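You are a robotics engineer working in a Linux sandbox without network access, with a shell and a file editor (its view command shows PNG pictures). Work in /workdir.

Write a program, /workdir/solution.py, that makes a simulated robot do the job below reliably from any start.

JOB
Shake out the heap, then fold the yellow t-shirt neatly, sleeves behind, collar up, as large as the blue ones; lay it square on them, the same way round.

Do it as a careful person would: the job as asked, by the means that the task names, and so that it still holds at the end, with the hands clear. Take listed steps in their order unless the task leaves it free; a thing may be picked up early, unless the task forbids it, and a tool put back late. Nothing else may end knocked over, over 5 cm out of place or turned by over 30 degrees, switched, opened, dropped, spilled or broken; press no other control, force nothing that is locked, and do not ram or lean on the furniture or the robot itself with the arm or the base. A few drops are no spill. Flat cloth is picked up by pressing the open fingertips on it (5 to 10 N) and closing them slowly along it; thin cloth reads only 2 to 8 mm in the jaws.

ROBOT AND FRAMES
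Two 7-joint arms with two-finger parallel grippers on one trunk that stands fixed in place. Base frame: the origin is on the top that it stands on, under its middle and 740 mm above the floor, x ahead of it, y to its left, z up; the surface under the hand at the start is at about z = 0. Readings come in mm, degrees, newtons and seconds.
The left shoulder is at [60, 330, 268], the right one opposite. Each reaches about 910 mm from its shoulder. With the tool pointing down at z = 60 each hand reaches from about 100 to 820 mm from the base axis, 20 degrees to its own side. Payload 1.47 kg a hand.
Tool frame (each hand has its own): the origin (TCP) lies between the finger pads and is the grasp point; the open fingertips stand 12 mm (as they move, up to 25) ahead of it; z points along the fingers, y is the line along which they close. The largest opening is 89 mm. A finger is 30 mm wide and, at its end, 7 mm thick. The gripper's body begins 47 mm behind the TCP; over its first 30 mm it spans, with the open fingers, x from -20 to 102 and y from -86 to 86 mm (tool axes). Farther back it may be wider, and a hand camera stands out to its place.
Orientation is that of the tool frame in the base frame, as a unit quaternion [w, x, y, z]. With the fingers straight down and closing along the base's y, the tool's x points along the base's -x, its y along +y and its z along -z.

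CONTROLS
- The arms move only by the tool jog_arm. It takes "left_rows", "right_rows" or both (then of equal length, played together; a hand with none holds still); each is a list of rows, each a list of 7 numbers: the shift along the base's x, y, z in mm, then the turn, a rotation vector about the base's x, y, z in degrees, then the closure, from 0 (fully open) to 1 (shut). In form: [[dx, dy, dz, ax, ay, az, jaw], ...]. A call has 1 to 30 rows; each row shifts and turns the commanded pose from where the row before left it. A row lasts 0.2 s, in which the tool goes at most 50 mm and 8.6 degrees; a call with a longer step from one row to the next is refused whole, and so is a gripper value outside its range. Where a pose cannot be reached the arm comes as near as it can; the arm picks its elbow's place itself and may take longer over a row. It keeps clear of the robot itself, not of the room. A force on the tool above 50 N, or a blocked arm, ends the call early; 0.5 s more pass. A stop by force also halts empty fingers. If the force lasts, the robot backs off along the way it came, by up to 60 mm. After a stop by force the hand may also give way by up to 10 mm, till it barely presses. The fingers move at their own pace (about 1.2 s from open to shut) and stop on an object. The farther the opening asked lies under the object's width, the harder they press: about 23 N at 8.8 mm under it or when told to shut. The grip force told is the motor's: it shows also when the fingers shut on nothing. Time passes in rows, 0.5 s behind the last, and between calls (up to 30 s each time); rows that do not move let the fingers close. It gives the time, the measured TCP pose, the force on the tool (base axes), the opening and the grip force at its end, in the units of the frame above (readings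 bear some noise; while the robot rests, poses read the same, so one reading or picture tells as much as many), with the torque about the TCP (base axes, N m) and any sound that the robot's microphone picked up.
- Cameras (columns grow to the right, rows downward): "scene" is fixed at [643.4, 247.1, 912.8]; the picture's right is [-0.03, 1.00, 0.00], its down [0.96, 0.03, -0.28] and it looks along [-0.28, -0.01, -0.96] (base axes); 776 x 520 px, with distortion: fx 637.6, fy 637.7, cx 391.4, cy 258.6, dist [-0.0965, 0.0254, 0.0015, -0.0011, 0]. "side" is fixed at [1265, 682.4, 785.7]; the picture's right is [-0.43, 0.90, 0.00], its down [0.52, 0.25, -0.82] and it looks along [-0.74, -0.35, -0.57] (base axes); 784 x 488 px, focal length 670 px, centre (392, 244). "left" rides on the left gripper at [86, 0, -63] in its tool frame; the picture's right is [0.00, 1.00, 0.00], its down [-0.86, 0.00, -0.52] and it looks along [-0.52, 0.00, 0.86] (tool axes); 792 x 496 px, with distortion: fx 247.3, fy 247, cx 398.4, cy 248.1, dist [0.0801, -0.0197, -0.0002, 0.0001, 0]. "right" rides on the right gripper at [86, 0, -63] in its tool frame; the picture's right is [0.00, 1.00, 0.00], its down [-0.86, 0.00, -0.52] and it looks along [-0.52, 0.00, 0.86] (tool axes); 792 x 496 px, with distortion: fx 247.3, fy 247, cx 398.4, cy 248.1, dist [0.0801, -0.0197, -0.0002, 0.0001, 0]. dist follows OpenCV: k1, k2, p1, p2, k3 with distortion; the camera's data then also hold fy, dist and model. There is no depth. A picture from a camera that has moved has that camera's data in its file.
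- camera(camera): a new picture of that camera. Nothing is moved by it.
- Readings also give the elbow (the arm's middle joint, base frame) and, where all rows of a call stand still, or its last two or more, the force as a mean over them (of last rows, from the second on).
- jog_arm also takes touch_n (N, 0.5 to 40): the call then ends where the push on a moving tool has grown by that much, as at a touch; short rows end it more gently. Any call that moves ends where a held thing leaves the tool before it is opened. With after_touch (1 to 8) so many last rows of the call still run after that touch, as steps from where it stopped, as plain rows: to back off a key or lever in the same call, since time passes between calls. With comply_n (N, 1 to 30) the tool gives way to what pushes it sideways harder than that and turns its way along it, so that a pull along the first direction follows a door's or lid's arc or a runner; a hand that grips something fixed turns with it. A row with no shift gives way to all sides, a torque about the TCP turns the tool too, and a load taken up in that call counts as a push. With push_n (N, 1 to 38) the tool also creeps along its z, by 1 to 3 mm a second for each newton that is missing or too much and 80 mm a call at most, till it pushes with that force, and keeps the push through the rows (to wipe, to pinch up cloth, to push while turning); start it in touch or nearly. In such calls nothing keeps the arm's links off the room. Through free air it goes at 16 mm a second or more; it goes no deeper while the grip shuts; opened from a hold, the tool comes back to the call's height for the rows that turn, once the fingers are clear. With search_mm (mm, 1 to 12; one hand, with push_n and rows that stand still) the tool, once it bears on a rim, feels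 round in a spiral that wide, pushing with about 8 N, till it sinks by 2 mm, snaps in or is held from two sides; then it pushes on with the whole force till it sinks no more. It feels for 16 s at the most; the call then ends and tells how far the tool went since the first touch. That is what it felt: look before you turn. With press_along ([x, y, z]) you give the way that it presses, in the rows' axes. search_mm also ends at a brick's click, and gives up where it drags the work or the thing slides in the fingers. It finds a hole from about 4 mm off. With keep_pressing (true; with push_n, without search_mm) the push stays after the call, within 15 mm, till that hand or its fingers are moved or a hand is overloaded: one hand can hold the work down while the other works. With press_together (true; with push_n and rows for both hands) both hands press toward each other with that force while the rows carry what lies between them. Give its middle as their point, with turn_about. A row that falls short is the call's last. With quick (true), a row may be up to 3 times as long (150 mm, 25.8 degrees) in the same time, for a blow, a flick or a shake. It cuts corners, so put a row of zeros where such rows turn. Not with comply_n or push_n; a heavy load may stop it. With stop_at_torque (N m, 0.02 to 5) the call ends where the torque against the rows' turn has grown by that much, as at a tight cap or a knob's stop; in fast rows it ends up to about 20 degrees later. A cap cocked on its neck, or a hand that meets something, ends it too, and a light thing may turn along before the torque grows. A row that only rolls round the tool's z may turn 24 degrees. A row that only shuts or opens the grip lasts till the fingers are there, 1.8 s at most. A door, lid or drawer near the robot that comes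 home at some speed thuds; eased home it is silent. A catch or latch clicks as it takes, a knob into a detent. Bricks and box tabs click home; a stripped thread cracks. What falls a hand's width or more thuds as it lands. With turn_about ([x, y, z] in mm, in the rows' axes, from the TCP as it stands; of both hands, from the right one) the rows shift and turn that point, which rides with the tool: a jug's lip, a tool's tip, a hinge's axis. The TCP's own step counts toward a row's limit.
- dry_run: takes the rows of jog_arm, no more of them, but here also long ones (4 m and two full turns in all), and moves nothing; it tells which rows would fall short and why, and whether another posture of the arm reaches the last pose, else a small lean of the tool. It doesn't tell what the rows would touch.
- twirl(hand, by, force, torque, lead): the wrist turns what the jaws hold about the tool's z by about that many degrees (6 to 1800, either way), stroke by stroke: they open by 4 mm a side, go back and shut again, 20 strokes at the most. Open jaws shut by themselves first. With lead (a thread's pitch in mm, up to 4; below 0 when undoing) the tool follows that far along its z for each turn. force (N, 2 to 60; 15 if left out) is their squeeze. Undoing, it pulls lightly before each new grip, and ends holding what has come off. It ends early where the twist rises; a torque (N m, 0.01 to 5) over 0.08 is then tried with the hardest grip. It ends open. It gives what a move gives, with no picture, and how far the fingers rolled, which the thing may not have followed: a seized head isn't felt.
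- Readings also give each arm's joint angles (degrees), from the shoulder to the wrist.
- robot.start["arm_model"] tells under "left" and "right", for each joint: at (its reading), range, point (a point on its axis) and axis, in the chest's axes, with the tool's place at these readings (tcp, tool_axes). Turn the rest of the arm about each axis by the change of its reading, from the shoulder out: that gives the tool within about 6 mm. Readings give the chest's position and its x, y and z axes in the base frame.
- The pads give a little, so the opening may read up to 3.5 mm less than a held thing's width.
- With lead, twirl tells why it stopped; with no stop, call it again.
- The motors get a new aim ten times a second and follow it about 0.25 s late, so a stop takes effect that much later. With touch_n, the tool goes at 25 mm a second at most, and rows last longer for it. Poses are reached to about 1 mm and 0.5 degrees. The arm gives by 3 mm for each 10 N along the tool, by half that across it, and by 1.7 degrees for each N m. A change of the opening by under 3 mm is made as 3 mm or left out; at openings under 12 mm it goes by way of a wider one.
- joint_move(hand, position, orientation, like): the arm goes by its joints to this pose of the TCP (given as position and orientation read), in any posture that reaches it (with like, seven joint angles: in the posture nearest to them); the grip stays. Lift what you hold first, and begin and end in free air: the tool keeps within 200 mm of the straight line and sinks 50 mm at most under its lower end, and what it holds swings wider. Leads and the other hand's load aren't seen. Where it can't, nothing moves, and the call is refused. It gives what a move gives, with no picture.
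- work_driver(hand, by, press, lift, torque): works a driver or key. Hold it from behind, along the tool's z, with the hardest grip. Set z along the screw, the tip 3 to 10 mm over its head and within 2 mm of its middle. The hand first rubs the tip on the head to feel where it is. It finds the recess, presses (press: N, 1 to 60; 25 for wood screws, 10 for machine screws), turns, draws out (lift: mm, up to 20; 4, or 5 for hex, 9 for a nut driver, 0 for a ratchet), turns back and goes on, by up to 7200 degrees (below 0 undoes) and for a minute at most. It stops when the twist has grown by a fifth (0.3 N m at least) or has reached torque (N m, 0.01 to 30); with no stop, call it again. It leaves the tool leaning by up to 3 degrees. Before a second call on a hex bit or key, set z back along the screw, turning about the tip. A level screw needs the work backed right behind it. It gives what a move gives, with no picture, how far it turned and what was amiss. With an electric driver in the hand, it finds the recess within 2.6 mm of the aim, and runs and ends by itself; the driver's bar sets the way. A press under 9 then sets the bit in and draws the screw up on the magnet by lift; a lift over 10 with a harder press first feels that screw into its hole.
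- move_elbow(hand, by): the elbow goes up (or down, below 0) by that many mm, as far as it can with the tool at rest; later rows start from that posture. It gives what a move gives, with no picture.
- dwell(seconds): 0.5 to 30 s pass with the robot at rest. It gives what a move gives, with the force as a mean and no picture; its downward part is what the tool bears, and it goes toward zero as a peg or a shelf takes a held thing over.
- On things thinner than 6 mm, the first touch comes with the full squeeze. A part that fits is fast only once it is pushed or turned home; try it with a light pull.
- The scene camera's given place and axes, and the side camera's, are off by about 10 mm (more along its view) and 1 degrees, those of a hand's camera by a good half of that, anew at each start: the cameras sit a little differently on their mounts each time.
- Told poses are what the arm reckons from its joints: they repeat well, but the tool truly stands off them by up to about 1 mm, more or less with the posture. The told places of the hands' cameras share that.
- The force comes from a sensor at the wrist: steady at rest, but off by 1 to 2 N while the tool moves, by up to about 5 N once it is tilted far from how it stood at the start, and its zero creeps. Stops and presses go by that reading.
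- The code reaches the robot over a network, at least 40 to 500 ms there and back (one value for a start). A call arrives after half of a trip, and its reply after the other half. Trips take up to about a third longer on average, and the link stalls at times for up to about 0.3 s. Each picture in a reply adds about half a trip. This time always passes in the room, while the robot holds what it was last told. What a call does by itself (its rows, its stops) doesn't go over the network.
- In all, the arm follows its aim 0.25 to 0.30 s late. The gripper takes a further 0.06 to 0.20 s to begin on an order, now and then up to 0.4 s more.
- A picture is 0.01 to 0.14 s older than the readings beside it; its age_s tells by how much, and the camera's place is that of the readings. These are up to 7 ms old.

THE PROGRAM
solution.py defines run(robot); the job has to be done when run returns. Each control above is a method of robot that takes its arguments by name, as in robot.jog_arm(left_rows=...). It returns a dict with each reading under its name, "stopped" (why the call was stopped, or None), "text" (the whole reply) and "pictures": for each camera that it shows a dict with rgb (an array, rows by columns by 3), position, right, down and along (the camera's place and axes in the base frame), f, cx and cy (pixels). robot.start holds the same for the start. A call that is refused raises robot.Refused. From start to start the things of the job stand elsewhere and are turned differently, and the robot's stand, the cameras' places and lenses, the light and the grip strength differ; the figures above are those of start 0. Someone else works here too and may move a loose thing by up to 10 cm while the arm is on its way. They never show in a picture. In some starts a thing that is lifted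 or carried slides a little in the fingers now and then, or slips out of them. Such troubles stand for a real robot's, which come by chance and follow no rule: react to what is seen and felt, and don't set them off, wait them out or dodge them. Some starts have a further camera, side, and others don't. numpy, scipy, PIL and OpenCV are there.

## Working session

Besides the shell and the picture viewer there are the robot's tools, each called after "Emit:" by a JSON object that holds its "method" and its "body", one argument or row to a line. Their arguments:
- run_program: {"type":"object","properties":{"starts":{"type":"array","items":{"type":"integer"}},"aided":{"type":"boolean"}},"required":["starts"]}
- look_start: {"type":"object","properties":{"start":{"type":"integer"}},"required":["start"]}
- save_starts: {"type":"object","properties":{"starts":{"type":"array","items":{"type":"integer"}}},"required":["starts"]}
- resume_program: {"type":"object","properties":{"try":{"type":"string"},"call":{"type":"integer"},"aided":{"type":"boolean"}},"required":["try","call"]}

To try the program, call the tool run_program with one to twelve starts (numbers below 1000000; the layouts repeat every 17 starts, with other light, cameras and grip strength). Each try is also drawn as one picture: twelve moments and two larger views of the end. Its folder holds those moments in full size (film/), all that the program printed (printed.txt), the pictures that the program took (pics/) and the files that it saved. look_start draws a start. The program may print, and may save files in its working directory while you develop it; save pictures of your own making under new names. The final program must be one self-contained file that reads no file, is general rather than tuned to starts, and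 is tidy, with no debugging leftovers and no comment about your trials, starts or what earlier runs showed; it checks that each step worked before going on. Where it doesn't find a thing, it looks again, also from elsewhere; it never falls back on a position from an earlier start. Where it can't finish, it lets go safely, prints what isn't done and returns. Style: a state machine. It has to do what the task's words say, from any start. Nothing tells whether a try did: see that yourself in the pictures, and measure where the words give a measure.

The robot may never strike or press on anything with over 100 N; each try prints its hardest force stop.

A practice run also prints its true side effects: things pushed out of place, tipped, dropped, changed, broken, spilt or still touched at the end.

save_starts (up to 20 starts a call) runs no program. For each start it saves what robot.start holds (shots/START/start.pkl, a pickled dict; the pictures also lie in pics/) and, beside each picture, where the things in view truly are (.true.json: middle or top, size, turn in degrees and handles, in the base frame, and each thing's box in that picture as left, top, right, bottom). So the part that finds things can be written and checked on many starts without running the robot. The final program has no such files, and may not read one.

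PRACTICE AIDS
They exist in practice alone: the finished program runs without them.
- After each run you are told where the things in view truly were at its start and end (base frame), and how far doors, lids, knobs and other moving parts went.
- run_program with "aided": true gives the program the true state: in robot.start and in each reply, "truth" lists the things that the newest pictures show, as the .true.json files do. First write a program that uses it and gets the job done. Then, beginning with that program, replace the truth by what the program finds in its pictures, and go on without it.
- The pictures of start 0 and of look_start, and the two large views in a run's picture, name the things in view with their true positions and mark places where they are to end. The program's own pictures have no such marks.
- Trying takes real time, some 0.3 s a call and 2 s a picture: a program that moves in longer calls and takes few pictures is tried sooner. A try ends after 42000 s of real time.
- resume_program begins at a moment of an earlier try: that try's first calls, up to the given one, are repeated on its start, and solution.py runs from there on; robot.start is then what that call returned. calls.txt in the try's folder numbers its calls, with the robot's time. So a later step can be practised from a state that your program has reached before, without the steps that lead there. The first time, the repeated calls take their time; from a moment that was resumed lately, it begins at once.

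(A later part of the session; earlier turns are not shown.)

View /tmp/m.jpg

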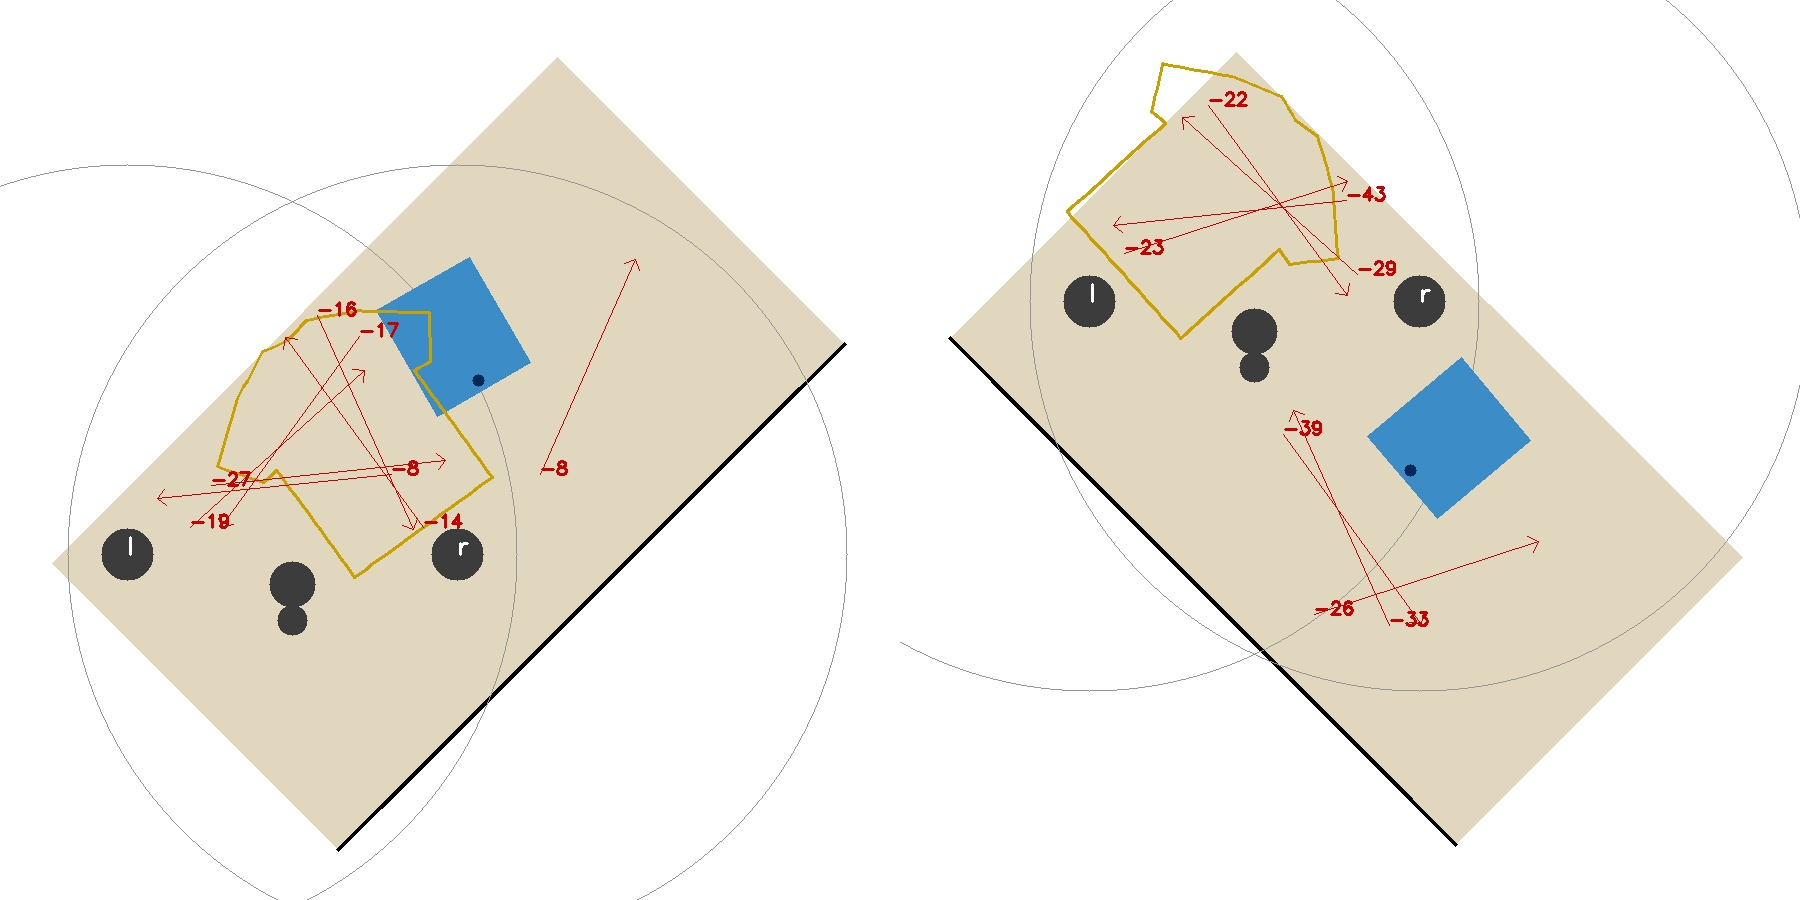

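```bash
cd /workdir; for f in 14:1 14:2 14:3 15:1; do echo "== $f"; grep -E "SEE|HOLD|TROUBLE|REHEARSE|FOLDS|PACKET" /tmp/mock_$f.txt | sed -E 's/strain [0-9.]+ cost [0-9]+ //; s/ lean [0-9]+//g; s/clock [0-9]+//' | cut -c1-170 | tail -n +12 | head -44; done
```

```text
== 14:1
  HOLD HH sure 1.00  spot [393, -202] 120 side -1 keep 1 lift 1 l[338, 108, 6]>[239, -251, 8] r[566, -93, 4]>[512, -93, 10] 5s
  SEE 6 area 166256 open 1 flat 1 face -1 [0.8 0.3 0.8 0.  0.5] ([381, -213], 121)  
  HOLD swap sure 1.00 straight spot [498, -478] 24 side -1 keep -1 lift 1 l[509, -121, 5]>[470, -330, 56] r[242, -287, 9]>[590, -599, 10] 18s
  SEE 7 area 98624 open 0 flat 0 face 0 [] None  
  HOLD HH sure 1.00  spot [138, -286] 36 side -1 keep -1 lift 1 l[491, -344, 52]>[74, -138, 11] r[593, -600, 4]>[259, -393, 13] 4s
  TROUBLE Trouble('the arms cannot go on from the postures they took')
  SEE 8 area 75660 open 0 flat 0 face 0 [] None  
  HOLD SS sure 0.50  spot [223, -286] 60 side -1 keep 0 lift 1 l[474, -10, 7]>[41, -141, 10] r[679, -296, 7]>[440, -371, 52] 5s
  SEE 9 area 114252 open 0 flat 0 face 0 [] None  
  HOLD HS sure 0.63  spot [286, -308] 48 side -1 keep 0 lift 1 l[41, -165, 7]>[139, -128, 11] r[440, -36, 8]>[481, -436, 53] 5s
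  SEE 10 area 106996 open 0 flat 0 face 0 [] None  
  HOLD AA sure 0.88  spot [180, -286] 48 side -1 keep 0 lift 1 l[208, -45, 8]>[92, -160, 10] r[480, -58, 8]>[315, -361, 11] 4s
  SEE 11 area 155360 open 1 flat 0 face -1 [1.3 0.  0.8 0.3 1.5] ([466, 17], 226)  
  HOLD HH sure 1.00  spot [138, -286] 36 side -1 keep -1 lift 1 l[347, 113, 6]>[74, -138, 9] r[562, -104, 6]>[259, -393, 16] 4s
  SEE 12 area 151824 open 1 flat 0 face 1 [1.2 0.2 1.7 0.4 1.8] ([123, -288], 37)  
  HOLD HH sure 1.00  spot [138, -286] 36 side -1 keep -1 lift 0.87 l[46, -158, 5]>[74, -138, 10] r[233, -391, 8]>[259, -393, 16] 4s
  SEE 13 area 144568 open 1 flat 0 face 1 [2.1 0.1 1.7 0.6 2.5] ([134, -276], 33)  
  HOLD HH sure 1.00  spot [138, -286] 36 side -1 keep -1 lift 0.87 l[68, -143, 5]>[74, -138, 10] r[236, -380, 8]>[259, -393, 16] 4s
  SEE 14 area 140316 open 0 flat 0 face 0 [2.7 0.2 1.9 0.7 2.9] ([140, -286], 33)  
  HOLD HH sure 1.00  spot [138, -286] 36 side -1 keep -1 lift 0.87 l[69, -148, 5]>[74, -138, 10] r[238, -383, 8]>[259, -393, 16] 4s
  SEE 15 area 136092 open 1 flat 0 face 1 [ 2.4 -0.1  1.8  1.   3.3] ([143, -281], 44)  
  HOLD AA sure 0.52  spot [180, -286] 48 side -1 keep 0 lift 1 l[402, 81, 7]>[92, -160, 10] r[528, -127, 7]>[315, -361, 11] 5s
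  SEE 16 area 156628 open 1 flat 1 face -1 [1.2 0.4 1.2 0.3 1.4] ([457, 31], 230)  
  HOLD HH sure 1.00 straight spot [138, -286] 36 side -1 keep -1 lift 1 l[330, 120, 7]>[81, -149, 10] r[561, -84, 4]>[251, -382, 16] 5s
  SEE 17 area 149824 open 1 flat 0 face 1 [1.9 0.2 1.6 0.4 2. ] ([138, -282], 35)  
  HOLD HH sure 1.00  spot [138, -286] 36 side -1 keep -1 lift 0.87 l[66, -152, 5]>[74, -138, 9] r[245, -393, 9]>[259, -393, 16] 5s
  SEE 18 area 140488 open 1 flat 0 face 1 [ 2.1 -0.   1.7  0.3  2.9] ([138, -276], 33)  
  HOLD HH sure 1.00  spot [138, -286] 36 side -1 keep -1 lift 0.87 l[72, -140, 4]>[74, -138, 9] r[239, -392, 9]>[259, -393, 16] 4s
  SEE 19 area 138464 open 1 flat 0 face 1 [2.3 0.  1.9 0.4 3. ] ([139, -276], 33)  
  HOLD HH sure 1.00  spot [138, -286] 36 side -1 keep -1 lift 0.87 l[75, -137, 3]>[74, -138, 9] r[236, -386, 9]>[259, -393, 16] 5s
  SEE 20 area 137604 open 1 flat 0 face 1 [ 1.9 -0.4  1.7  0.5  3.1] ([128, -276], 33)  
  HOLD HH sure 1.00  spot [138, -286] 36 side -1 keep -1 lift 0.87 l[67, -143, 4]>[74, -138, 9] r[239, -389, 9]>[259, -393, 16] 4s
  SEE 21 area 129624 open 0 flat 0 face 0 [ 2.  -0.3  1.8  0.9  3.9] ([116, -280], 32)  
  HOLD HH sure 1.00  spot [138, -286] 36 side -1 keep -1 lift 0.87 l[79, -145, 4]>[74, -138, 9] r[241, -384, 9]>[259, -393, 16] 4s
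== 14:2
  SEE 5 area 137232 open 0 flat 0 face 0 [2.5 0.  1.4 1.  3.2] ([545, -316], 139)  
  HOLD AA sure 0.82  spot [162, -272] 48 side -1 keep 0 lift 1 l[312, 27, 8]>[74, -146, 9] r[160, -185, 12]>[297, -346, 11] 7s
  TROUBLE Trouble('the right hand did not get where it was sent')
  TROUBLE Trouble('there is no free way for the arms')
  TROUBLE Trouble('there is no free way for the arms')
  TROUBLE Trouble('there is no free way for the arms')
  TROUBLE Trouble('there is no free way for the arms')
  TROUBLE Trouble('there is no free way for the arms')
  TROUBLE Trouble('there is no free way for the arms')
  SEE 6 area 56956 open 0 flat 0 face 0 [] None  
  HOLD SS sure 0.54  spot [162, -272] 12 side -1 keep 0 lift 1 l[99, -168, 7]>[149, -40, 15] r[280, -478, 12]>[244, -490, 14] 8s
  SEE 7 area 99760 open 0 flat 0 face 0 [] None  
  HOLD HS sure 0.81  spot [289, -317] 48 side -1 keep 0 lift 1 l[450, -41, 7]>[141, -137, 10] r[237, -443, 12]>[483, -444, 52] 6s
  SEE 8 area 111124 open 0 flat 0 face 0 [] None  
  HOLD AS sure 0.86  spot [141, -293] 48 side -1 keep 0 lift 1 l[423, -22, 10]>[23, -140, 9] r[553, -336, 49]>[305, -394, 13] 6s
  SEE 9 area 136348 open 0 flat 0 face 0 [4.5 0.2 0.8 0.6 3.2] ([358, 44], 243)  
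  HOLD HH sure 0.96  spot [396, -212] 120 side -1 keep 0 lift 1 l[202, 71, 10]>[243, -261, 9] r[477, -52, 7]>[515, -103, 10] 5s
  SEE 10 area 151012 open 1 flat 0 face -1 [ 1.3 -0.1  1.3  0.8  1.9] ([394, -220], 123)  
  HOLD HH sure 1.00  spot [245, -401] 12 side -1 keep -1 lift 1 l[483, -131, 4]>[246, -239, 11] r[251, -283, 7]>[312, -547, 10] 20s
  SEE 11 area 141736 open 0 flat 0 face 0 [ 2.5 -0.3  1.   1.   2.8] ([244, -380], 17)  
  HOLD HH sure 1.00  spot [141, -293] 36 side -1 keep -1 lift 1 l[241, -250, 5]>[76, -145, 9] r[314, -507, 9]>[261, -400, 15] 6s
  SEE 12 area 144840 open 1 flat 0 face 1 [2.1 0.1 1.7 0.6 2.5] ([142, -286], 34)  
  HOLD HH sure 1.00  spot [141, -293] 36 side -1 keep -1 lift 0.87 l[84, -163, 6]>[76, -145, 9] r[247, -404, 9]>[261, -400, 16] 6s
  SEE 13 area 153500 open 1 flat 0 face 1 [0.9 0.  1.3 0.6 1.7] ([138, -280], 41)  
  HOLD AA sure 0.90  spot [162, -272] 48 side -1 keep 0 lift 1 l[391, 84, 8]>[74, -146, 9] r[537, -114, 8]>[297, -346, 11] 4s
  SEE 14 area 148520 open 1 flat 0 face -1 [1.5 0.  1.7 0.5 2.1] ([449, 55], 229)  
  HOLD HH sure 1.00  spot [141, -293] 36 side -1 keep -1 lift 1 l[326, 129, 7]>[76, -145, 9] r[555, -64, 6]>[261, -400, 16] 6s
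  SEE 15 area 148120 open 1 flat 0 face 1 [1.7 0.  1.7 0.2 2.2] ([135, -279], 36)  
  HOLD HH sure 1.00 straight spot [141, -293] 36 side -1 keep -1 lift 0.87 l[58, -142, 4]>[82, -153, 10] r[245, -394, 9]>[256, -392, 16] 5s
  SEE 16 area 153356 open 1 flat 0 face 1 [1.4 0.3 1.6 0.1 1.7] ([161, -274], 39)  
  HOLD HH sure 1.00 straight spot [141, -293] 36 side -1 keep -1 lift 0.87 l[75, -144, 4]>[81, -152, 10] r[274, -390, 9]>[256, -392, 16] 5s
  SEE 17 area 151532 open 1 flat 0 face 1 [1.5 0.3 1.6 0.2 1.9] ([161, -273], 39)  
  HOLD HH sure 1.00 straight spot [141, -293] 36 side -1 keep -1 lift 0.87 l[77, -145, 4]>[82, -153, 10] r[274, -389, 9]>[256, -392, 16] 4s
  SEE 18 area 151668 open 1 flat 0 face 1 [1.5 0.2 1.6 0.2 1.8] ([162, -276], 38)  
  HOLD AA sure 0.89  spot [162, -272] 48 side -1 keep 0 lift 1 l[415, 86, 8]>[74, -146, 9] r[561, -126, 8]>[297, -346, 11] 4s
  SEE 19 area 142320 open 1 flat 0 face 1 [1.2 0.  1.6 0.5 2.7] ([449, 48], 229)  
  HOLD swap sure 1.00  spot [289, -274] 60 side -1 keep 1 lift 1 l[332, 130, 7]>[170, -165, 10] r[539, -55, 4]>[443, -323, 51] 5s
  SEE 20 area 96024 open 0 flat 0 face 0 [] None  
  HOLD HS sure 0.66  spot [289, -317] 48 side -1 keep 0 lift 1 l[258, 33, 8]>[141, -137, 9] r[175, -195, 12]>[483, -444, 50] 6s
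  SEE 21 area 134944 open 0 flat 0 face 0 [3.6 0.  0.8 1.7 3.4] ([529, -393], 116)  
  HOLD AS sure 0.84  spot [162, -272] 60 side -1 keep 0 lift 1 l[444, 37, 7]>[15, -147, 10] r[188, -203, 12]>[344, -337, 37] 5s
== 14:3
  SEE 5 area 154304 open 1 flat 0 face -1 [ 0.9 -0.1  0.9  0.6  1.6] ([465, 43], 228)  
  HOLD HH sure 1.00  spot [132, -287] 36 side -1 keep -1 lift 1 l[338, 116, 7]>[67, -139, 11] r[555, -75, 5]>[253, -393, 16] 5s
  SEE 6 area 145832 open 1 flat 0 face 1 [2.  0.1 1.8 0.6 2.4] ([128, -294], 35)  
  HOLD HH sure 1.00  spot [132, -287] 36 side -1 keep -1 lift 0.87 l[59, -160, 6]>[67, -139, 9] r[218, -392, 9]>[253, -393, 16] 5s
  SEE 7 area 137460 open 0 flat 0 face 0 [ 2.5 -0.1  1.7  0.8  3.1] ([156, -291], 41)  
  HOLD HH sure 1.00  spot [132, -287] 36 side -1 keep -1 lift 0.87 l[80, -153, 5]>[67, -139, 10] r[245, -374, 9]>[253, -393, 16] 5s
  SEE 8 area 140644 open 1 flat 0 face 1 [ 1.7 -0.1  1.6  0.7  2.9] ([129, -268], 38)  
  HOLD AA sure 0.77  spot [174, -287] 48 side -1 keep 0 lift 1 l[384, 74, 8]>[86, -161, 9] r[536, -128, 7]>[309, -362, 11] 4s
  SEE 9 area 140908 open 1 flat 0 face -1 [ 1.2 -0.2  1.5  0.7  2.8] ([465, 15], 223)  
  HOLD HH sure 1.00  spot [132, -287] 36 side -1 keep -1 lift 1 l[355, 92, 5]>[67, -139, 11] r[542, -115, 4]>[253, -393, 16] 4s
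  SEE 10 area 135244 open 1 flat 0 face 1 [2.9 0.2 1.9 1.  3.3] ([103, -288], 28)  
  HOLD HH sure 1.00  spot [132, -287] 36 side -1 keep -1 lift 1 l[57, -170, 5]>[67, -139, 9] r[194, -381, 9]>[253, -393, 16] 5s
  SEE 11 area 138628 open 1 flat 0 face 1 [ 1.9 -0.1  1.9  0.9  3. ] ([137, -270], 35)  
  HOLD HH sure 1.00  spot [132, -287] 36 side -1 keep -1 lift 0.87 l[81, -142, 4]>[67, -139, 9] r[233, -355, 9]>[253, -393, 16] 5s
  SEE 12 area 133136 open 0 flat 0 face 0 [ 2.1 -0.1  2.   1.   3.5] ([129, -284], 44)  
  HOLD HH sure 1.00  spot [132, -287] 36 side -1 keep -1 lift 0.87 l[70, -164, 6]>[67, -139, 9] r[250, -379, 9]>[253, -393, 16] 4s
  SEE 13 area 129856 open 1 flat 0 face 1 [ 2.2 -0.2  1.7  1.   3.8] ([108, -266], 28)  
  HOLD HH sure 1.00  spot [132, -287] 36 side -1 keep -1 lift 0.87 l[59, -141, 4]>[67, -139, 9] r[230, -379, 9]>[253, -393, 16] 5s
  SEE 14 area 127032 open 0 flat 0 face 0 [ 2.6 -0.3  1.7  1.1  4.1] ([113, -290], 35)  
  HOLD HH sure 1.00  spot [132, -287] 36 side -1 keep -1 lift 0.87 l[69, -141, 4]>[67, -139, 9] r[250, -380, 9]>[253, -393, 16] 5s
  SEE 15 area 127928 open 0 flat 0 face 0 [ 2.6 -0.6  1.8  1.1  4. ] ([120, -289], 43)  
  HOLD HH sure 1.00  spot [132, -287] 36 side -1 keep -1 lift 0.87 l[64, -135, 4]>[67, -139, 9] r[244, -369, 9]>[253, -393, 16] 4s
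  SEE 16 area 122168 open 0 flat 0 face 0 [ 3.2 -0.2  1.8  1.5  4.5] ([102, -289], 30)  
  HOLD HH sure 1.00  spot [132, -287] 36 side -1 keep -1 lift 0.87 l[69, -139, 4]>[67, -139, 9] r[245, -379, 9]>[253, -393, 16] 4s
  SEE 17 area 121152 open 0 flat 0 face 0 [ 3.2 -0.4  1.8  1.4  4.6] ([99, -291], 31)  
  HOLD HH sure 1.00  spot [132, -287] 36 side -1 keep -1 lift 0.87 l[65, -141, 4]>[67, -139, 9] r[243, -382, 9]>[253, -393, 16] 5s
  SEE 18 area 120480 open 0 flat 0 face 0 [ 3.2 -0.   1.9  0.5  4.7] ([139, -271], 35)  
  HOLD HH sure 1.00  spot [132, -287] 36 side -1 keep -1 lift 0.87 l[64, -136, 4]>[67, -139, 9] r[243, -376, 9]>[253, -393, 16] 4s
  SEE 19 area 118920 open 0 flat 0 face 0 [] None  
  HOLD HH sure 1.00  spot [132, -287] 36 side -1 keep -1 lift 0.87 l[72, -132, 4]>[67, -139, 9] r[246, -373, 9]>[253, -393, 16] 4s
  SEE 20 area 117764 open 0 flat 0 face 0 [] None  
  HOLD HH sure 1.00  spot [132, -287] 36 side -1 keep -1 lift 0.87 l[64, -148, 4]>[67, -139, 9] r[244, -385, 9]>[253, -393, 16] 4s
  SEE 21 area 118196 open 0 flat 0 face 0 [] None  
  HOLD HH sure 1.00  spot [132, -287] 36 side -1 keep -1 lift 0.87 l[73, -147, 4]>[67, -139, 9] r[246, -380, 9]>[253, -393, 16] 4s
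== 15:1
  SEE 5 area 72028 open 0 flat 0 face 0 [] None  
  HOLD AS sure 0.19  spot [163, 261] 300 side -1 keep 0 lift 1 l[-72, -200, 7]>[345, 326, 11] r[193, 31, 12]>[16, 136, 9] 46s
  SEE 6 area 106448 open 0 flat 0 face 0 [] None  
  HOLD HS sure 0.02  spot [80, -79] 36 side -1 keep 0 lift 0.87 l[337, -21, 10]>[-27, 128, 9] r[40, 152, 7]>[243, -244, 15] 70s
  SEE 7 area 118284 open 0 flat 0 face 0 [] None  
  HOLD AS sure 0.34  spot [163, 261] 300 side -1 keep 0 lift 1 l[450, -12, 8]>[345, 326, 12] r[204, -209, 12]>[16, 136, 10] 86s
  SEE 8 area 122256 open 0 flat 0 face 0 [6.6 0.1 1.7 0.2 4.5] ([358, -59], 131)  
  HOLD HH sure 0.98  spot [375, 135] 240 side 1 keep 0 lift 1 l[229, -142, 6]>[222, 184, 14] r[453, 57, 8]>[494, 26, 10] 29s
  SEE 9 area 146588 open 1 flat 0 face -1 [ 1.2 -0.2  1.7  0.9  2.3] ([402, 127], 241)  
  REHEARSE [142, 240] 288 folding -16.9 26s
  HOLD HH sure 1.00  spot [142, 240] 288 side -1 keep -1 lift 1 l[275, 161, 9]>[302, 255, 12] r[514, 38, 4]>[3, 158, 11] 47s
  SEE 10 area 145544 open 1 flat 0 face 1 [ 1.3 -0.1  1.6  1.1  2.4] ([145, 243], 295)  
  HOLD HH sure 1.00  spot [142, 240] 288 side -1 keep -1 lift 1 l[277, 258, 9]>[302, 255, 13] r[49, 164, 5]>[3, 158, 11] 26s
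  SEE 11 area 148824 open 1 flat 0 face 1 [ 1.  -0.2  1.3  1.   2.1] ([153, 232], 287)  
  HOLD HH sure 1.00  spot [142, 240] 288 side -1 keep -1 lift 1 l[279, 236, 9]>[302, 255, 12] r[41, 172, 5]>[3, 158, 11] 19s
  SEE 12 area 148908 open 1 flat 0 face 1 [ 1.2 -0.3  1.2  0.9  2.1] ([150, 233], 292)  
  HOLD HH sure 1.00  spot [99, 240] 312 side -1 keep -1 lift 1 l[287, 247, 9]>[240, 319, 16] r[18, 159, 5]>[5, 108, 11] 22s
  SEE 13 area 144712 open 1 flat 0 face 1 [1.7 0.1 1.6 0.8 2.5] ([100, 225], 323)  
  HOLD AA sure 0.92  spot [142, 240] 300 side -1 keep 0 lift 1 l[495, 42, 7]>[289, 285, 15] r[319, -144, 10]>[29, 135, 9] 8s
  SEE 14 area 144308 open 1 flat 0 face -1 [ 1.1 -0.2  1.1  0.9  2.5] ([351, -157], 119)  
  HOLD AA sure 0.79  spot [142, 240] 300 side -1 keep 0 lift 1 l[268, 262, 12]>[289, 285, 14] r[63, 132, 6]>[29, 135, 10] 5s
  SEE 15 area 141976 open 1 flat 0 face 1 [ 2.5 -0.2  1.4  0.9  2.7] ([331, -152], 117)  
  HOLD HH sure 0.84  spot [375, 135] 240 side 1 keep 0 lift 1 l[198, -176, 7]>[222, 184, 14] r[452, -53, 7]>[494, 26, 9] 20s
  SEE 16 area 145476 open 1 flat 0 face 1 [ 1.2 -0.1  1.6  1.3  2.4] ([383, 141], 243)  
  REHEARSE FAILED the arms cannot fold the side in where the shirt lies 2s
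  HOLD swap sure 1.00  spot [397, 157] 228 side -1 keep -1 lift 0.87 l[474, 52, 4]>[490, 25, 12] r[263, 156, 5]>[256, 236, 10] 45s
  SEE 17 area 95316 open 0 flat 0 face 0 [] None  
  REHEARSE [184, 240] 276 folding -14.5 25s
  HOLD HH sure 1.00  spot [184, 240] 276 side -1 keep -1 lift 0.87 l[492, 47, 5]>[344, 222, 11] r[280, 231, 4]>[31, 189, 13] 82s
  SEE 18 area 141316 open 0 flat 0 face 0 [ 2.2 -0.1  1.2  1.1  2.8] ([190, 235], 270)  
  HOLD HH sure 1.00  spot [142, 240] 288 side -1 keep -1 lift 1 l[333, 221, 8]>[302, 255, 14] r[62, 191, 8]>[3, 158, 11] 25s
  SEE 19 area 144668 open 1 flat 0 face 1 [ 2.2 -0.1  1.1  0.5  2.5] ([142, 224], 285)  
  HOLD HH sure 1.00  spot [99, 240] 312 side -1 keep -1 lift 1 l[284, 243, 9]>[240, 319, 15] r[8, 161, 4]>[5, 108, 12] 18s
  SEE 20 area 144376 open 1 flat 0 face 1 [ 1.7 -0.1  1.5  1.   2.5] ([115, 239], 305)  
  HOLD AA sure 0.92  spot [142, 240] 300 side -1 keep 0 lift 1 l[465, 8, 9]>[289, 285, 14] r[280, -165, 12]>[29, 135, 11] 15s
  SEE 21 area 139188 open 0 flat 0 face 0 [3.4 0.1 1.  0.7 3. ] ([359, -135], 118)  
  HOLD one sure 0.93  spot [333, 93] 216 side 1 keep 0 lift 1 r[271, 268, 7]>[305, 72, 9] 2s
```

```bash
cd /workdir; export OPENBLAS_NUM_THREADS=1; cat dev/ed.py; python - <<'E'
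import sys; sys.path.insert(0,'/workdir/dev')
from ed import edit
edit('src/e_moves.py',
('''    """A grasp of an edge with all its layers: one finger stands on the cloth and stays there,
    the other is set down beside the cloth and sweeps the edge against the first."""

    def __init__(self, edge, outward, depth=DEPTH, play=15.0):
        self.outward, self.opening, self.play = unit(at_height(outward, 0)), 2 * depth + 12, play
''','''    """A grasp of an edge with all its layers: one finger stands on the cloth and stays there,
    the other is set down beside the cloth and sweeps the edge against the first.
    At a thick edge the jaws tilt more and press harder, so that the second finger stays down on the table."""

    def __init__(self, edge, outward, depth=DEPTH, play=15.0, thick=False):
        self.outward, self.opening, self.play = unit(at_height(outward, 0)), 2 * depth + 12, play
        self.tilt, self.force = (15, 8) if thick else (6, 5)
'''),
('lean = -6 * (self.outward @','lean = -self.tilt * (self.outward @'),
('PINCH_FORCE, TAUT = 5.0, 3.0\n','TAUT = 3.0                  # the pull at which cloth between the hands is taut\n'),
('''        Rows(self.body, grips).rest(3).by(inward, opening=0.0).play(push_n=PINCH_FORCE, press_along=[0, 0, -1])''',
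'''        force = min(grip.force for grip in grips.values())
        Rows(self.body, grips).rest(3).by(inward, opening=0.0).play(push_n=force, press_along=[0, 0, -1])'''))
edit('src/f_plans.py',
('CREASE_ROLL = 34.0 ','CREASE_ROLL = 38.0 '),
('crease = min(top - self.size[1], (hem + top) / 2) - CREASE_ROLL / 2','crease = (hem + top - CREASE_ROLL) / 2'),
('''        return Grip(edge + (10 + on_pile * self.room.pile.height) * UP, outward, depth, 25) if on_pile or outside.min() > 26 else None''',
'''        if on_pile or outside.min() > 26:
            return Grip(edge + (10 + self.room.pile.height if on_pile else 5) * UP, outward, depth, 25, not on_pile)
        return None'''))
edit('src/i_job.py',
('draped = self.moves and misfit > 30','draped = self.moves and norm(self.packet.origin - self.room.pile.origin) > 28'))
E
grep -n "PINCH_FORCE" src/*.py dev/*.py; sed -n 180,460p src/b_arm.py; grep -n -B3 -A22 "FOLD_HALF" runs/032_start128/printed.txt | cut -c1-150 | head -50; cat /tmp/s3.py
```

```text
def edit(f,*pairs):
    s=open('/workdir/'+f).read()
    for a,b in pairs:
        assert s.count(a)==1,(f,a,s.count(a)); s=s.replace(a,b)
    open('/workdir/'+f,'w').write(s)
def easy_lean(away):
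    """How far the tool had best lean outward at points this far from its arm's foot: more where high or far."""
    radius, z = norm(away[..., :2]), away[..., 2]
    return np.maximum(np.clip((z - 200) * 0.22, 0, 75) * np.clip((radius - 220) / 250, 0, 1),
                      np.clip((np.hypot(radius, 0.5 * z) - 660) * 0.27, 0, 70))


class Planner:
    """Finds postures and paths that keep the arms off the room, the pole and each other."""

    def __init__(self, arms, room):
        self.arms, self.room = arms, room
        for arm in arms.values():
            arm.confine(room)
        self.rng = np.random.default_rng(0)
        self.known = collections.defaultdict(list)      # the settings of courses found so far, by their length
        # What stays of an arm wherever it is moved aside: its column and the room round its shoulder.
        rank = np.arange(len(RADII))
        column = np.where(rank[:, None] < 4, UP * (45 + 70 * rank[:, None]),
                          55 * heading(60.0 * rank) + UP * (270 + 60 * ((rank[:, None] - 4) // 6)))
        self.columns = {hand: arm.base + column for hand, arm in arms.items()}
        # What hanging cloth has to pass: x, y and radius of the feet, the pole and the bar on it.
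        self.posts = np.array([(*arm.base[:2], 52) for arm in arms.values()] + [(0, 0, 46), (-72, 0, 30)])

    def gaps(self, centres, others=None):
        """The gaps from an arm's spheres to the room, to its own shoulder and to the other arm's spheres."""
        own = sphere_gaps(centres[..., WRIST:, :], RADII[WRIST:], centres[..., :SHOULDER + 1, :], RADII[:SHOULDER + 1])
        between = [] if others is None else [sphere_gaps(centres, RADII, others, RADII)]
        return np.concatenate([self.room.gaps(centres)[..., 4:], own - OWN_MARGIN, *between], -1)

    def clearance(self, hand, q, others=None):
        return self.gaps(self.arms[hand].spheres(q), others).min(-1)

    def faults(self, hand, q, miss, gaps):
        """What is amiss in each posture: 0 where there is room to spare, over 3 where it will not do."""
        limits = self.arms[hand].limits
        spare = np.degrees(np.minimum(q - limits[:, 0], limits[:, 1] - q))
        spare[..., 3] = np.minimum(np.degrees(limits[3, 1] - q[..., 3]), 1.75 + np.maximum(spare[..., 3], 0) / 2)
        return np.maximum(np.concatenate([(ROOMY - gaps) / 9, (10 - spare) / 2.5, miss[..., None] / 3 - 1], -1), 0)

    def strain(self, hand, q, miss, others=None):
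        """Under 1 for a posture with room to spare, over 10 for one that will not do."""
        return self.faults(hand, q, miss, self.gaps(self.arms[hand].spheres(q), others)).max(-1) ** 2

    def tucked(self, hand):
        """A posture with the arm drawn in and turned to where it has room."""
        q = np.radians(TUCKED + self.rng.normal(size=(12, 7)) * [50, 5, 5, 4, 5, 10, 30])
        return q[(self.clearance(hand, q, self.columns[other(hand)]) + 99 * self.arms[hand].plain(q)).argmax()]

    def route(self, hand, start, goal, others, floor):
        """Postures that lead from start to goal by straight joint moves, the hand staying above floor.
        Among the postures tried on the way are some with the arm tucked in, to turn past the pole."""
        arm = self.arms[hand]
        ends = np.array([start, goal])
        at_ends = self.clearance(hand, ends, others)
        floor = min(floor, arm.pose(ends)[0][:, 2].min() - 15)

        def roomy(q):
            """Only near a tight start or goal may the arm be as tight as there."""
            least = (at_ends - 3 + 25 * np.abs(q[:, None] - ends).max(2)).min(1)
            return self.clearance(hand, q, others) > np.minimum(least, 25)

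        def free(a, b):
            q = (a[:, None] + np.linspace(0, 1, 22)[:, None] * (b - a)[:, None]).reshape(-1, 7)
            ok = roomy(q) & (arm.pose(q)[0][:, 2] > floor)
            return ok.reshape(len(a), -1).all(1)

        if free(ends[:1], ends[1:])[0]:
            return [goal]
        trees = [[[start]], [[goal]]]
        for attempt in range(14):
            mix = self.rng.uniform(-0.1, 1.1, size=(150, 7))
            via = start + mix * (goal - start) + self.rng.normal(size=(150, 7)) * (0.2 + 0.06 * attempt)
            if attempt:
                via[:60, 1:6] = np.radians(TUCKED[1:6] + self.rng.normal(size=(60, 5)) * [12, 12, 9, 15, 20])
                via[:30, 0] = ends[np.arange(30) % 2, 0] + 0.15 * self.rng.normal(size=30)
            via = np.clip(via, arm.limits[:, 0] + 0.1, arm.limits[:, 1] - 0.1)
            via = via[roomy(via) & arm.plain(via)]
            if not len(via):
                continue
            links = []
            for tree in trees:
                tips = np.array([branch[-1] for branch in tree])
                nearest = np.abs(via[:, None] - tips).max(2).argmin(1)
                links.append((nearest, free(tips[nearest], via)))
            both = np.flatnonzero(links[0][1] & links[1][1])
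            if len(both):
                paths = [trees[0][links[0][0][i]] + [via[i]] + trees[1][links[1][0][i]][::-1] for i in both]
                path = min(paths, key=lambda path: np.abs(np.diff(path, axis=0)).max(1).sum())
                short = [start]
                while len(path) > 1:
                    reached = free(np.tile(path[0], (len(path) - 1, 1)), np.array(path[1:]))
                    path = path[1 + max(np.flatnonzero(reached), default=0):]
                    short.append(path[0])
                return short[1:]
            for tree, (nearest, ok) in zip(trees, links):
                tree += [tree[nearest[i]] + [via[i]] for i in np.flatnonzero(ok)[:25]]
        return None


class Key:
    """A key point of a hand's path. The tool points down at a yaw and leans along a level vector, in degrees.
    The planner may add as much turn about the tool's x (roll), y (pitch) and z (swing) as given, and may shift
    the hands together along x, y and z and turn them about their middle by as much as they may roam.
    A key that leaves no turn open gets what the key before it gets."""

    def __init__(self, position, yaw, loose=(0, 0, 0), lean=0 * UP, roam=(0, 0, 0, 0)):
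        self.position, self.yaw = np.array(position, float), float(yaw)
        self.loose, self.lean, self.roam = loose, lean, roam

    def frame(self):
        return tool_down(self.yaw, norm(self.lean), bearing(self.lean))


def between_keys(places, frames, stages):
    """Poses part of the way from key to key: stage 2.5 is midway between keys 2 and 3."""
    key = np.minimum(np.asarray(stages).astype(int), places.shape[-2] - 2)
    share = (stages - key)[..., None]
    turn = turn_between(frames[..., key, :, :], frames[..., key + 1, :, :])
    return ((1 - share) * places[..., key, :] + share * places[..., key + 1, :], spin(share * turn) @ frames[..., key, :, :])


class Course:
    """The way of one hand or both along their keys. What the keys leave open is settled by numbers from -1 to 1:
    for each hand the swivel of its elbow at the start and its turns at each key, then the roaming at each key."""

    def __init__(self, planner, keys, licence):
        self.planner, self.hands = planner, list(keys)
        self.places, self.yaws, self.loose, self.wanted = (
            {hand: np.array([part(key) for key in keys[hand]], float) for hand in keys}
            for part in (lambda key: key.position, lambda key: key.yaw, lambda key: np.add(key.loose, licence * UP * np.any(key.loose)), Key.frame))
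        self.roam = np.array([key.roam for key in keys[self.hands[0]]], float)
        self.count = count = len(self.roam)
        self.leads = np.maximum.accumulate(np.arange(count) * self.loose[self.hands[0]].any(1))
        self.wanted = {hand: frames[self.leads] for hand, frames in self.wanted.items()}
        self.play = np.concatenate([np.r_[1, self.loose[hand].ravel()] for hand in keys] + [self.roam.ravel()])
        self.owners = np.r_[np.tile(np.r_[0, np.repeat(range(count), 3)], len(keys)), np.repeat(range(count), 4)]
        index = np.arange(len(self.play))
        self.numbers = {hand: np.r_[index[k * (1 + 3 * count):][:1 + 3 * count], index[-4 * count:]] for k, hand in enumerate(keys)}
        legs = np.max([np.maximum(norm(np.diff(self.places[hand], axis=0)) / 70, np.abs(np.diff(self.yaws[hand])) / 20)
                       for hand in keys], 0)
        self.stages = np.r_[0, np.concatenate([key + np.linspace(0, 1, int(leg) + 2)[1:] for key, leg in enumerate(legs)])]
        self.begun = None       # the arms' postures at the first of the stages, once they are on their way
        self.makeshift = licence / 4    # how much worse its grips are than those first wished for
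        self.grips = self.settled = self.postures = self.strain = self.cost = None

    def key_poses(self, hand, numbers):
        turns = (numbers[:, 1:1 + 3 * self.count].reshape(-1, self.count, 3) * self.loose[hand])[:, self.leads]
        roams = (numbers[:, -4 * self.count:].reshape(-1, self.count, 4) * self.roam)[:, self.leads]
        axes = np.radians(turns[..., None, :]) * tool_down(self.yaws[hand])
        both = spin(np.radians(roams[..., 3:]) * UP)
        frames = both @ spin(axes[..., 2]) @ spin(axes[..., 0] + axes[..., 1]) @ self.wanted[hand]
        middle = np.mean(list(self.places.values()), 0)
        places = middle + roams[..., :3] + (both @ (self.places[hand] - middle)[..., None])[..., 0]
        return places + sag(frames, 0.0)[..., None] * UP, frames

    def poses(self, stage):
        """Each hand's place and frame at a key, or part of the way on to the next."""
        keys = {hand: self.key_poses(hand, self.settled[None, self.numbers[hand]]) for hand in self.hands}
        return {hand: between_keys(places[0], frames[0], np.float64(stage)) for hand, (places, frames) in keys.items()}

    def widen(self, change, first=0):
        """Move the hands' keys from the first on apart by so much."""
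        line = unit((self.places["left"] - self.places["right"]) * [1, 1, 0])
        line[:first] = 0
        self.places = {hand: self.places[hand] + side * change / 2 * line for hand, side in zip(HANDS, (1, -1))}

    def correct(self, shifts, keys):
        """Shift so many of each hand's keys. The later ones only follow the change of the span."""
        if len(shifts) == 2:
            self.widen((shifts["left"] - shifts["right"]) @ unit(self.places["left"][1] - self.places["right"][1]), keys)
        for hand, shift in shifts.items():
            self.places[hand][:keys] += shift

    def track(self, hand, numbers):
        """One arm's postures, spheres and faults at all stages, and what else is not to its liking."""
        planner, arm = self.planner, self.planner.arms[hand]
        places, frames = self.key_poses(hand, numbers)
        if self.begun:
            q, miss = np.tile(self.begun[hand], (len(numbers), 1)), np.zeros(len(numbers))
            places[:, int(self.stages[0])], frames[:, int(self.stages[0])] = arm.pose(q)
        else:
            q, miss = arm.postures(places[:, 0], frames[:, 0], 1.3 * numbers[:, 0])
            miss = np.maximum(miss, 13 - 0.4 * arm.plainness(q))
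        places, frames = between_keys(places, frames, self.stages)
        steps = [(q, miss)]
        for stage in range(1, len(self.stages)):
            steps.append(arm.follow(steps[-1][0], places[:, stage], frames[:, stage], 3))
        q, miss = (np.stack(part, 1) for part in zip(*steps))
        centres = arm.spheres(q.reshape(-1, 7)).reshape(*miss.shape, -1, 3)
        miss[:, 1:] += 40 * np.maximum.accumulate(np.abs(np.diff(winding(centres))) > np.pi, 1)
        gaps = planner.gaps(centres, planner.columns[other(hand)] if len(self.hands) == 1 else None)
        angles = np.degrees(q)
        # The controller is hard to foretell with the elbow shut or swung far out, or with the wrist straight.
        unsure = np.maximum(np.c_[angles[..., 3] - 145, np.abs(angles[..., 2]) - 75, 50 - 2 * np.abs(angles[..., 5])], 0) / 20
        dislikes = np.c_[unsure, 0.8 * np.diff(q, axis=1).reshape(len(q), -1), 0.5 * numbers]
        return q, centres, planner.faults(hand, q, miss, gaps).reshape(len(q), -1), dislikes

    def judge(self, settings):
        """For many settings of the numbers: the residuals of each arm and of the pair, the strain and the postures."""
        faults, dislikes, postures, centres = {}, {}, {}, {}
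        for hand in self.hands:
            numbers, back = np.unique(settings[:, self.numbers[hand]], axis=0, return_inverse=True)
            postures[hand], centres[hand], faults[hand], dislikes[hand] = (part[back.ravel()] for part in self.track(hand, numbers))
        if len(self.hands) == 2:
            left, right = centres["left"], centres["right"]
            middle, across = (left + right)[..., -1:, :2] / 2, (right - left)[..., -1:, :2]
            cloth = middle + np.linspace(-0.5, 0.5, 7)[:, None] * across * np.maximum(NARROWEST / norm(across), 1)[..., None]
            gaps = np.concatenate([sphere_gaps(left, RADII, right, RADII),
                                   sphere_gaps(cloth, -20, self.planner.posts[:, :2], self.planner.posts[:, 2])], -1)
            faults["pair"] = np.maximum(ROOMY - gaps, 0).reshape(len(gaps), -1) / 9
        residuals = {part: np.c_[0.6 * amiss ** 1.5, dislikes.get(part, amiss[:, :0])] for part, amiss in faults.items()}
        return residuals, np.max([amiss.max(1) for amiss in faults.values()], 0) ** 2, postures

    def choose(self, settings):
        """Keep the best of these settings."""
        residuals, strains, postures = self.judge(settings)
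        costs = sum((part ** 2).sum(1) for part in residuals.values())
        best = costs.argmin()
        self.settled, self.strain, self.cost = settings[best], strains[best], costs[best]
        self.postures = {hand: postures[hand][best] for hand in self.hands}

    def draft(self, count=64):
        """Settle the numbers roughly: draw some round an easy lean, and pair the best of each hand.
        Those of earlier courses are tried too."""
        rng, settings = self.planner.rng, np.zeros((count, len(self.play)))
        for hand in self.hands:
            away, loose = self.places[hand] - self.planner.arms[hand].base, np.maximum(self.loose[hand], 1)
            easy = np.einsum("kab,ka->kb", tool_down(self.yaws[hand]), easy_lean(away)[:, None] * heading(bearing(away) - 90))
            drift = (0.85 * rng.normal(size=(count, 1, 3)) + 0.35 * rng.normal(size=(count, self.count, 3))) * np.linspace(0, 1.5, count)[:, None, None]
            turns = np.clip(easy / loose, -1, 1) + 0.5 * drift * np.minimum(loose, 50) / loose
            settings[:, self.numbers[hand][:1 + turns[0].size]] = np.c_[0.45 * rng.normal(size=count), turns.reshape(count, -1)]
        settings = np.clip(settings, -1, 1) * (self.play > 0)
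        residuals, pairs = self.judge(settings)[0], np.zeros((7 ** len(self.hands), len(self.play)))
        for hand, ranks in zip(self.hands, np.indices([7] * len(self.hands))):
            best = np.argsort((residuals[hand] ** 2).sum(1))[ranks.ravel()]
            pairs[:, self.numbers[hand]] = settings[best][:, self.numbers[hand]]
        self.choose(np.array([*pairs, *self.planner.known[len(self.play)][-12:]]) * (self.play > 0))
        return self

    def polish(self, rounds=14):
        """Improve the numbers by damped least squares."""
        nudges = 0.02 * np.eye(len(self.play))[self.play > 0]
        for done in range(rounds):
            cost, now = self.cost, self.settled
            residuals = np.concatenate(list(self.judge(np.r_[[now], now + nudges])[0].values()), 1)
            slopes = residuals[1:] - residuals[0]
            pull = -slopes @ residuals[0]
            free = np.sign(pull) * now[self.play > 0] < 1
            gram = slopes[free] @ slopes[free].T
            steps = [np.linalg.solve(gram + damping * np.eye(len(gram)), pull[free]) @ nudges[free]
                     for damping in 2e-5 * max(cost, 10) * 4.0 ** np.arange(-1, 6)]
            self.choose(np.clip(now + np.r_[[0 * now], steps], -1, 1))
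            if self.cost > cost - max(0.04 * cost, 0.4) or (self.strain > 14 and self.cost * (self.cost / cost) ** (rounds - done) > 600):
                break
        return self

    def prove(self):
        """Tells whether the course also holds between its stages."""
        self.stages = np.interp(np.arange(2 * len(self.stages) - 1) / 2, np.arange(len(self.stages)), self.stages)
        planned, cost = self.strain, self.cost
        self.choose(self.settled[None])
        if self.strain > max(planned + 1.5, 5):
            self.polish(4)
        self.cost = cost + 2 * (self.strain - planned)
        return self.strain < 10

    def go_on(self, key, postures):
        """Reckon the rest of the way anew from the arms' true postures at a key. Tells whether it can be done."""
        self.begun, self.stages, self.play = postures, self.stages[self.stages >= key], self.play * (self.owners > key)
        planned = self.strain
        self.choose(self.settled[None])
        if self.strain > max(planned + 1.5, 5):
            self.polish(5)
        return self.strain < 14
211-143 camera right  | think 0.0 real 2/2779 t 299.4(+0.0) 
212-144 camera left  | think 0.1 real 2/2781 t 299.4(+0.0) 
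213-145 camera scene  | think 0.1 real 2/2783 t 299.4(+0.0) 
214:  FOLDS {1: 98, -1: 94} FOLD_HALF [603, -95] 203.8 TRUE open 0.52 top 39.0 cross 39
215-    profile 1 92 94 98 100 101 101 101 101 102 102 101 99 98 98 97 97 97 94
216-    profile -1 85 91 93 96 94 94 95 95 95 95 95 95 94 94 94 94 95 94
217-folding the shirt in half
218-  TAKE 10 keys strain 0.6 cost 12 l[158, -206, 13]>[588, -21, 29] lean 25 r[218, -342, 14]>[644, -146, 29] lean 30
219-146 joint_move right  | think 5.5 real 12/2800 t 308.3(+8.9)  l[278, -48, 273] w88.4 f0 r[230, -357, 140] w88.8 f1 dq 0
220-147 joint_move left  | think 0.0 real 7/2807 t 312.1(+3.8)  l[165, -190, 140] w88.4 f1 r[230, -357, 140] w88.8 f1 dq 4
221-  DRY every row is in reach
222-148 camera left  | think 0.0 real 2/2810 t 312.1(+0.0) 
223-  AIM left [-3.  -1.5] 0s
224-149 camera right  | think 0.5 real 3/2813 t 312.1(+0.0) 
225-  AIM right [ 0.  -1.5] 0s
226-150 jog_arm 4  | think 0.4 real 8/2821 t 315.5(+3.4)  l[158, -198, 37] w38.0 f1 r[229, -351, 37] w38.3 f1
227-151 jog_arm 4 push | think 0.0 real 31/2852 t 317.6(+2.1)  l[172, -206, 32] w4.0 f4 r[235, -337, 33] w4.0 f1
228-  PINCH l w4.0 z10 r w4.0 z12 0s
229-152 camera left  | think 0.0 real 8/2861 t 317.6(+0.0) 
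230-153 jog_arm 23  | think 0.0 real 129/2990 t 324.1(+6.5)  l[574, -16, 49] w3.6 f0 r[651, -163, 48] w4.0 f1
231-154 camera side  | think 0.0 real 9/2999 t 324.1(+0.0) 
232-155 jog_arm 8  | think 0.0 real 51/3050 t 327.1(+3.0)  l[585, 4, 156] w88.8 f1 r[676, -170, 155] w88.8 f1
233-checking the folded shirt
234-156 joint_move left  | think 1.7 real 10/3062 t 331.3(+4.2)  l[199, -26, 215] w88.8 f1 r[676, -170, 155] w88.8 f1 dq 0
235-157 joint_move left  | think 0.0 real 5/3067 t 333.1(+1.8)  l[34, 135, 191] w88.8 f2 r[676, -170, 155] w88.8 f1 dq 0
236-158 joint_move right  | think 0.0 real 8/3075 t 335.9(+2.8)  l[34, 135, 191] w88.8 f1 r[250, -142, 210] w88.8 f0 dq 3
import sys; sys.path.insert(0,'/workdir/dev')
from spots import *
i=int(sys.argv[1]); h=handler(i); room=h.room; folder,carrier=Folder(h,SIZE),Carrier(h,SIZE)
for x,y,a in eval(sys.argv[2]):
    frame=Frame([x,y,0],a); folds={}; line=folder.width/2; print((x,y,a),end=' '); t=time.time()
    for side in (1,-1):
        try: cs=folder.side(drawn(frame.at(pattern(folds))), frame, side, line, bool(folds)); print('side',['%s%.0f'%(''.join(k[0] for k in c.hands),c.strain) for c in cs],end=' ')
        except NoWay: print('side',side,'NO',end=' ')
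        folds[side]=line
    try: c,packet=folder.half(drawn(frame.at(pattern(folds))),frame); print('half %.0f'%c.strain,end=' ')
    except NoWay: print('half NO',end=' '); packet=Box(frame.at((0,112)),a+180,SIZE)
    try:
        for _ in range(4):
            if carrier.misfit(packet)<10: break
            m=carrier.plan(drawn(packet.corners()),packet); packet=m.goal; print('lift' if m.lifted else 'draw','%.0f'%m.course.strain,'misfit %.0f'%carrier.misfit(packet),end=' ')
    except NoWay: print('carry NO',end=' ')
    print('%.0fs'%(time.time()-t),flush=True)
```

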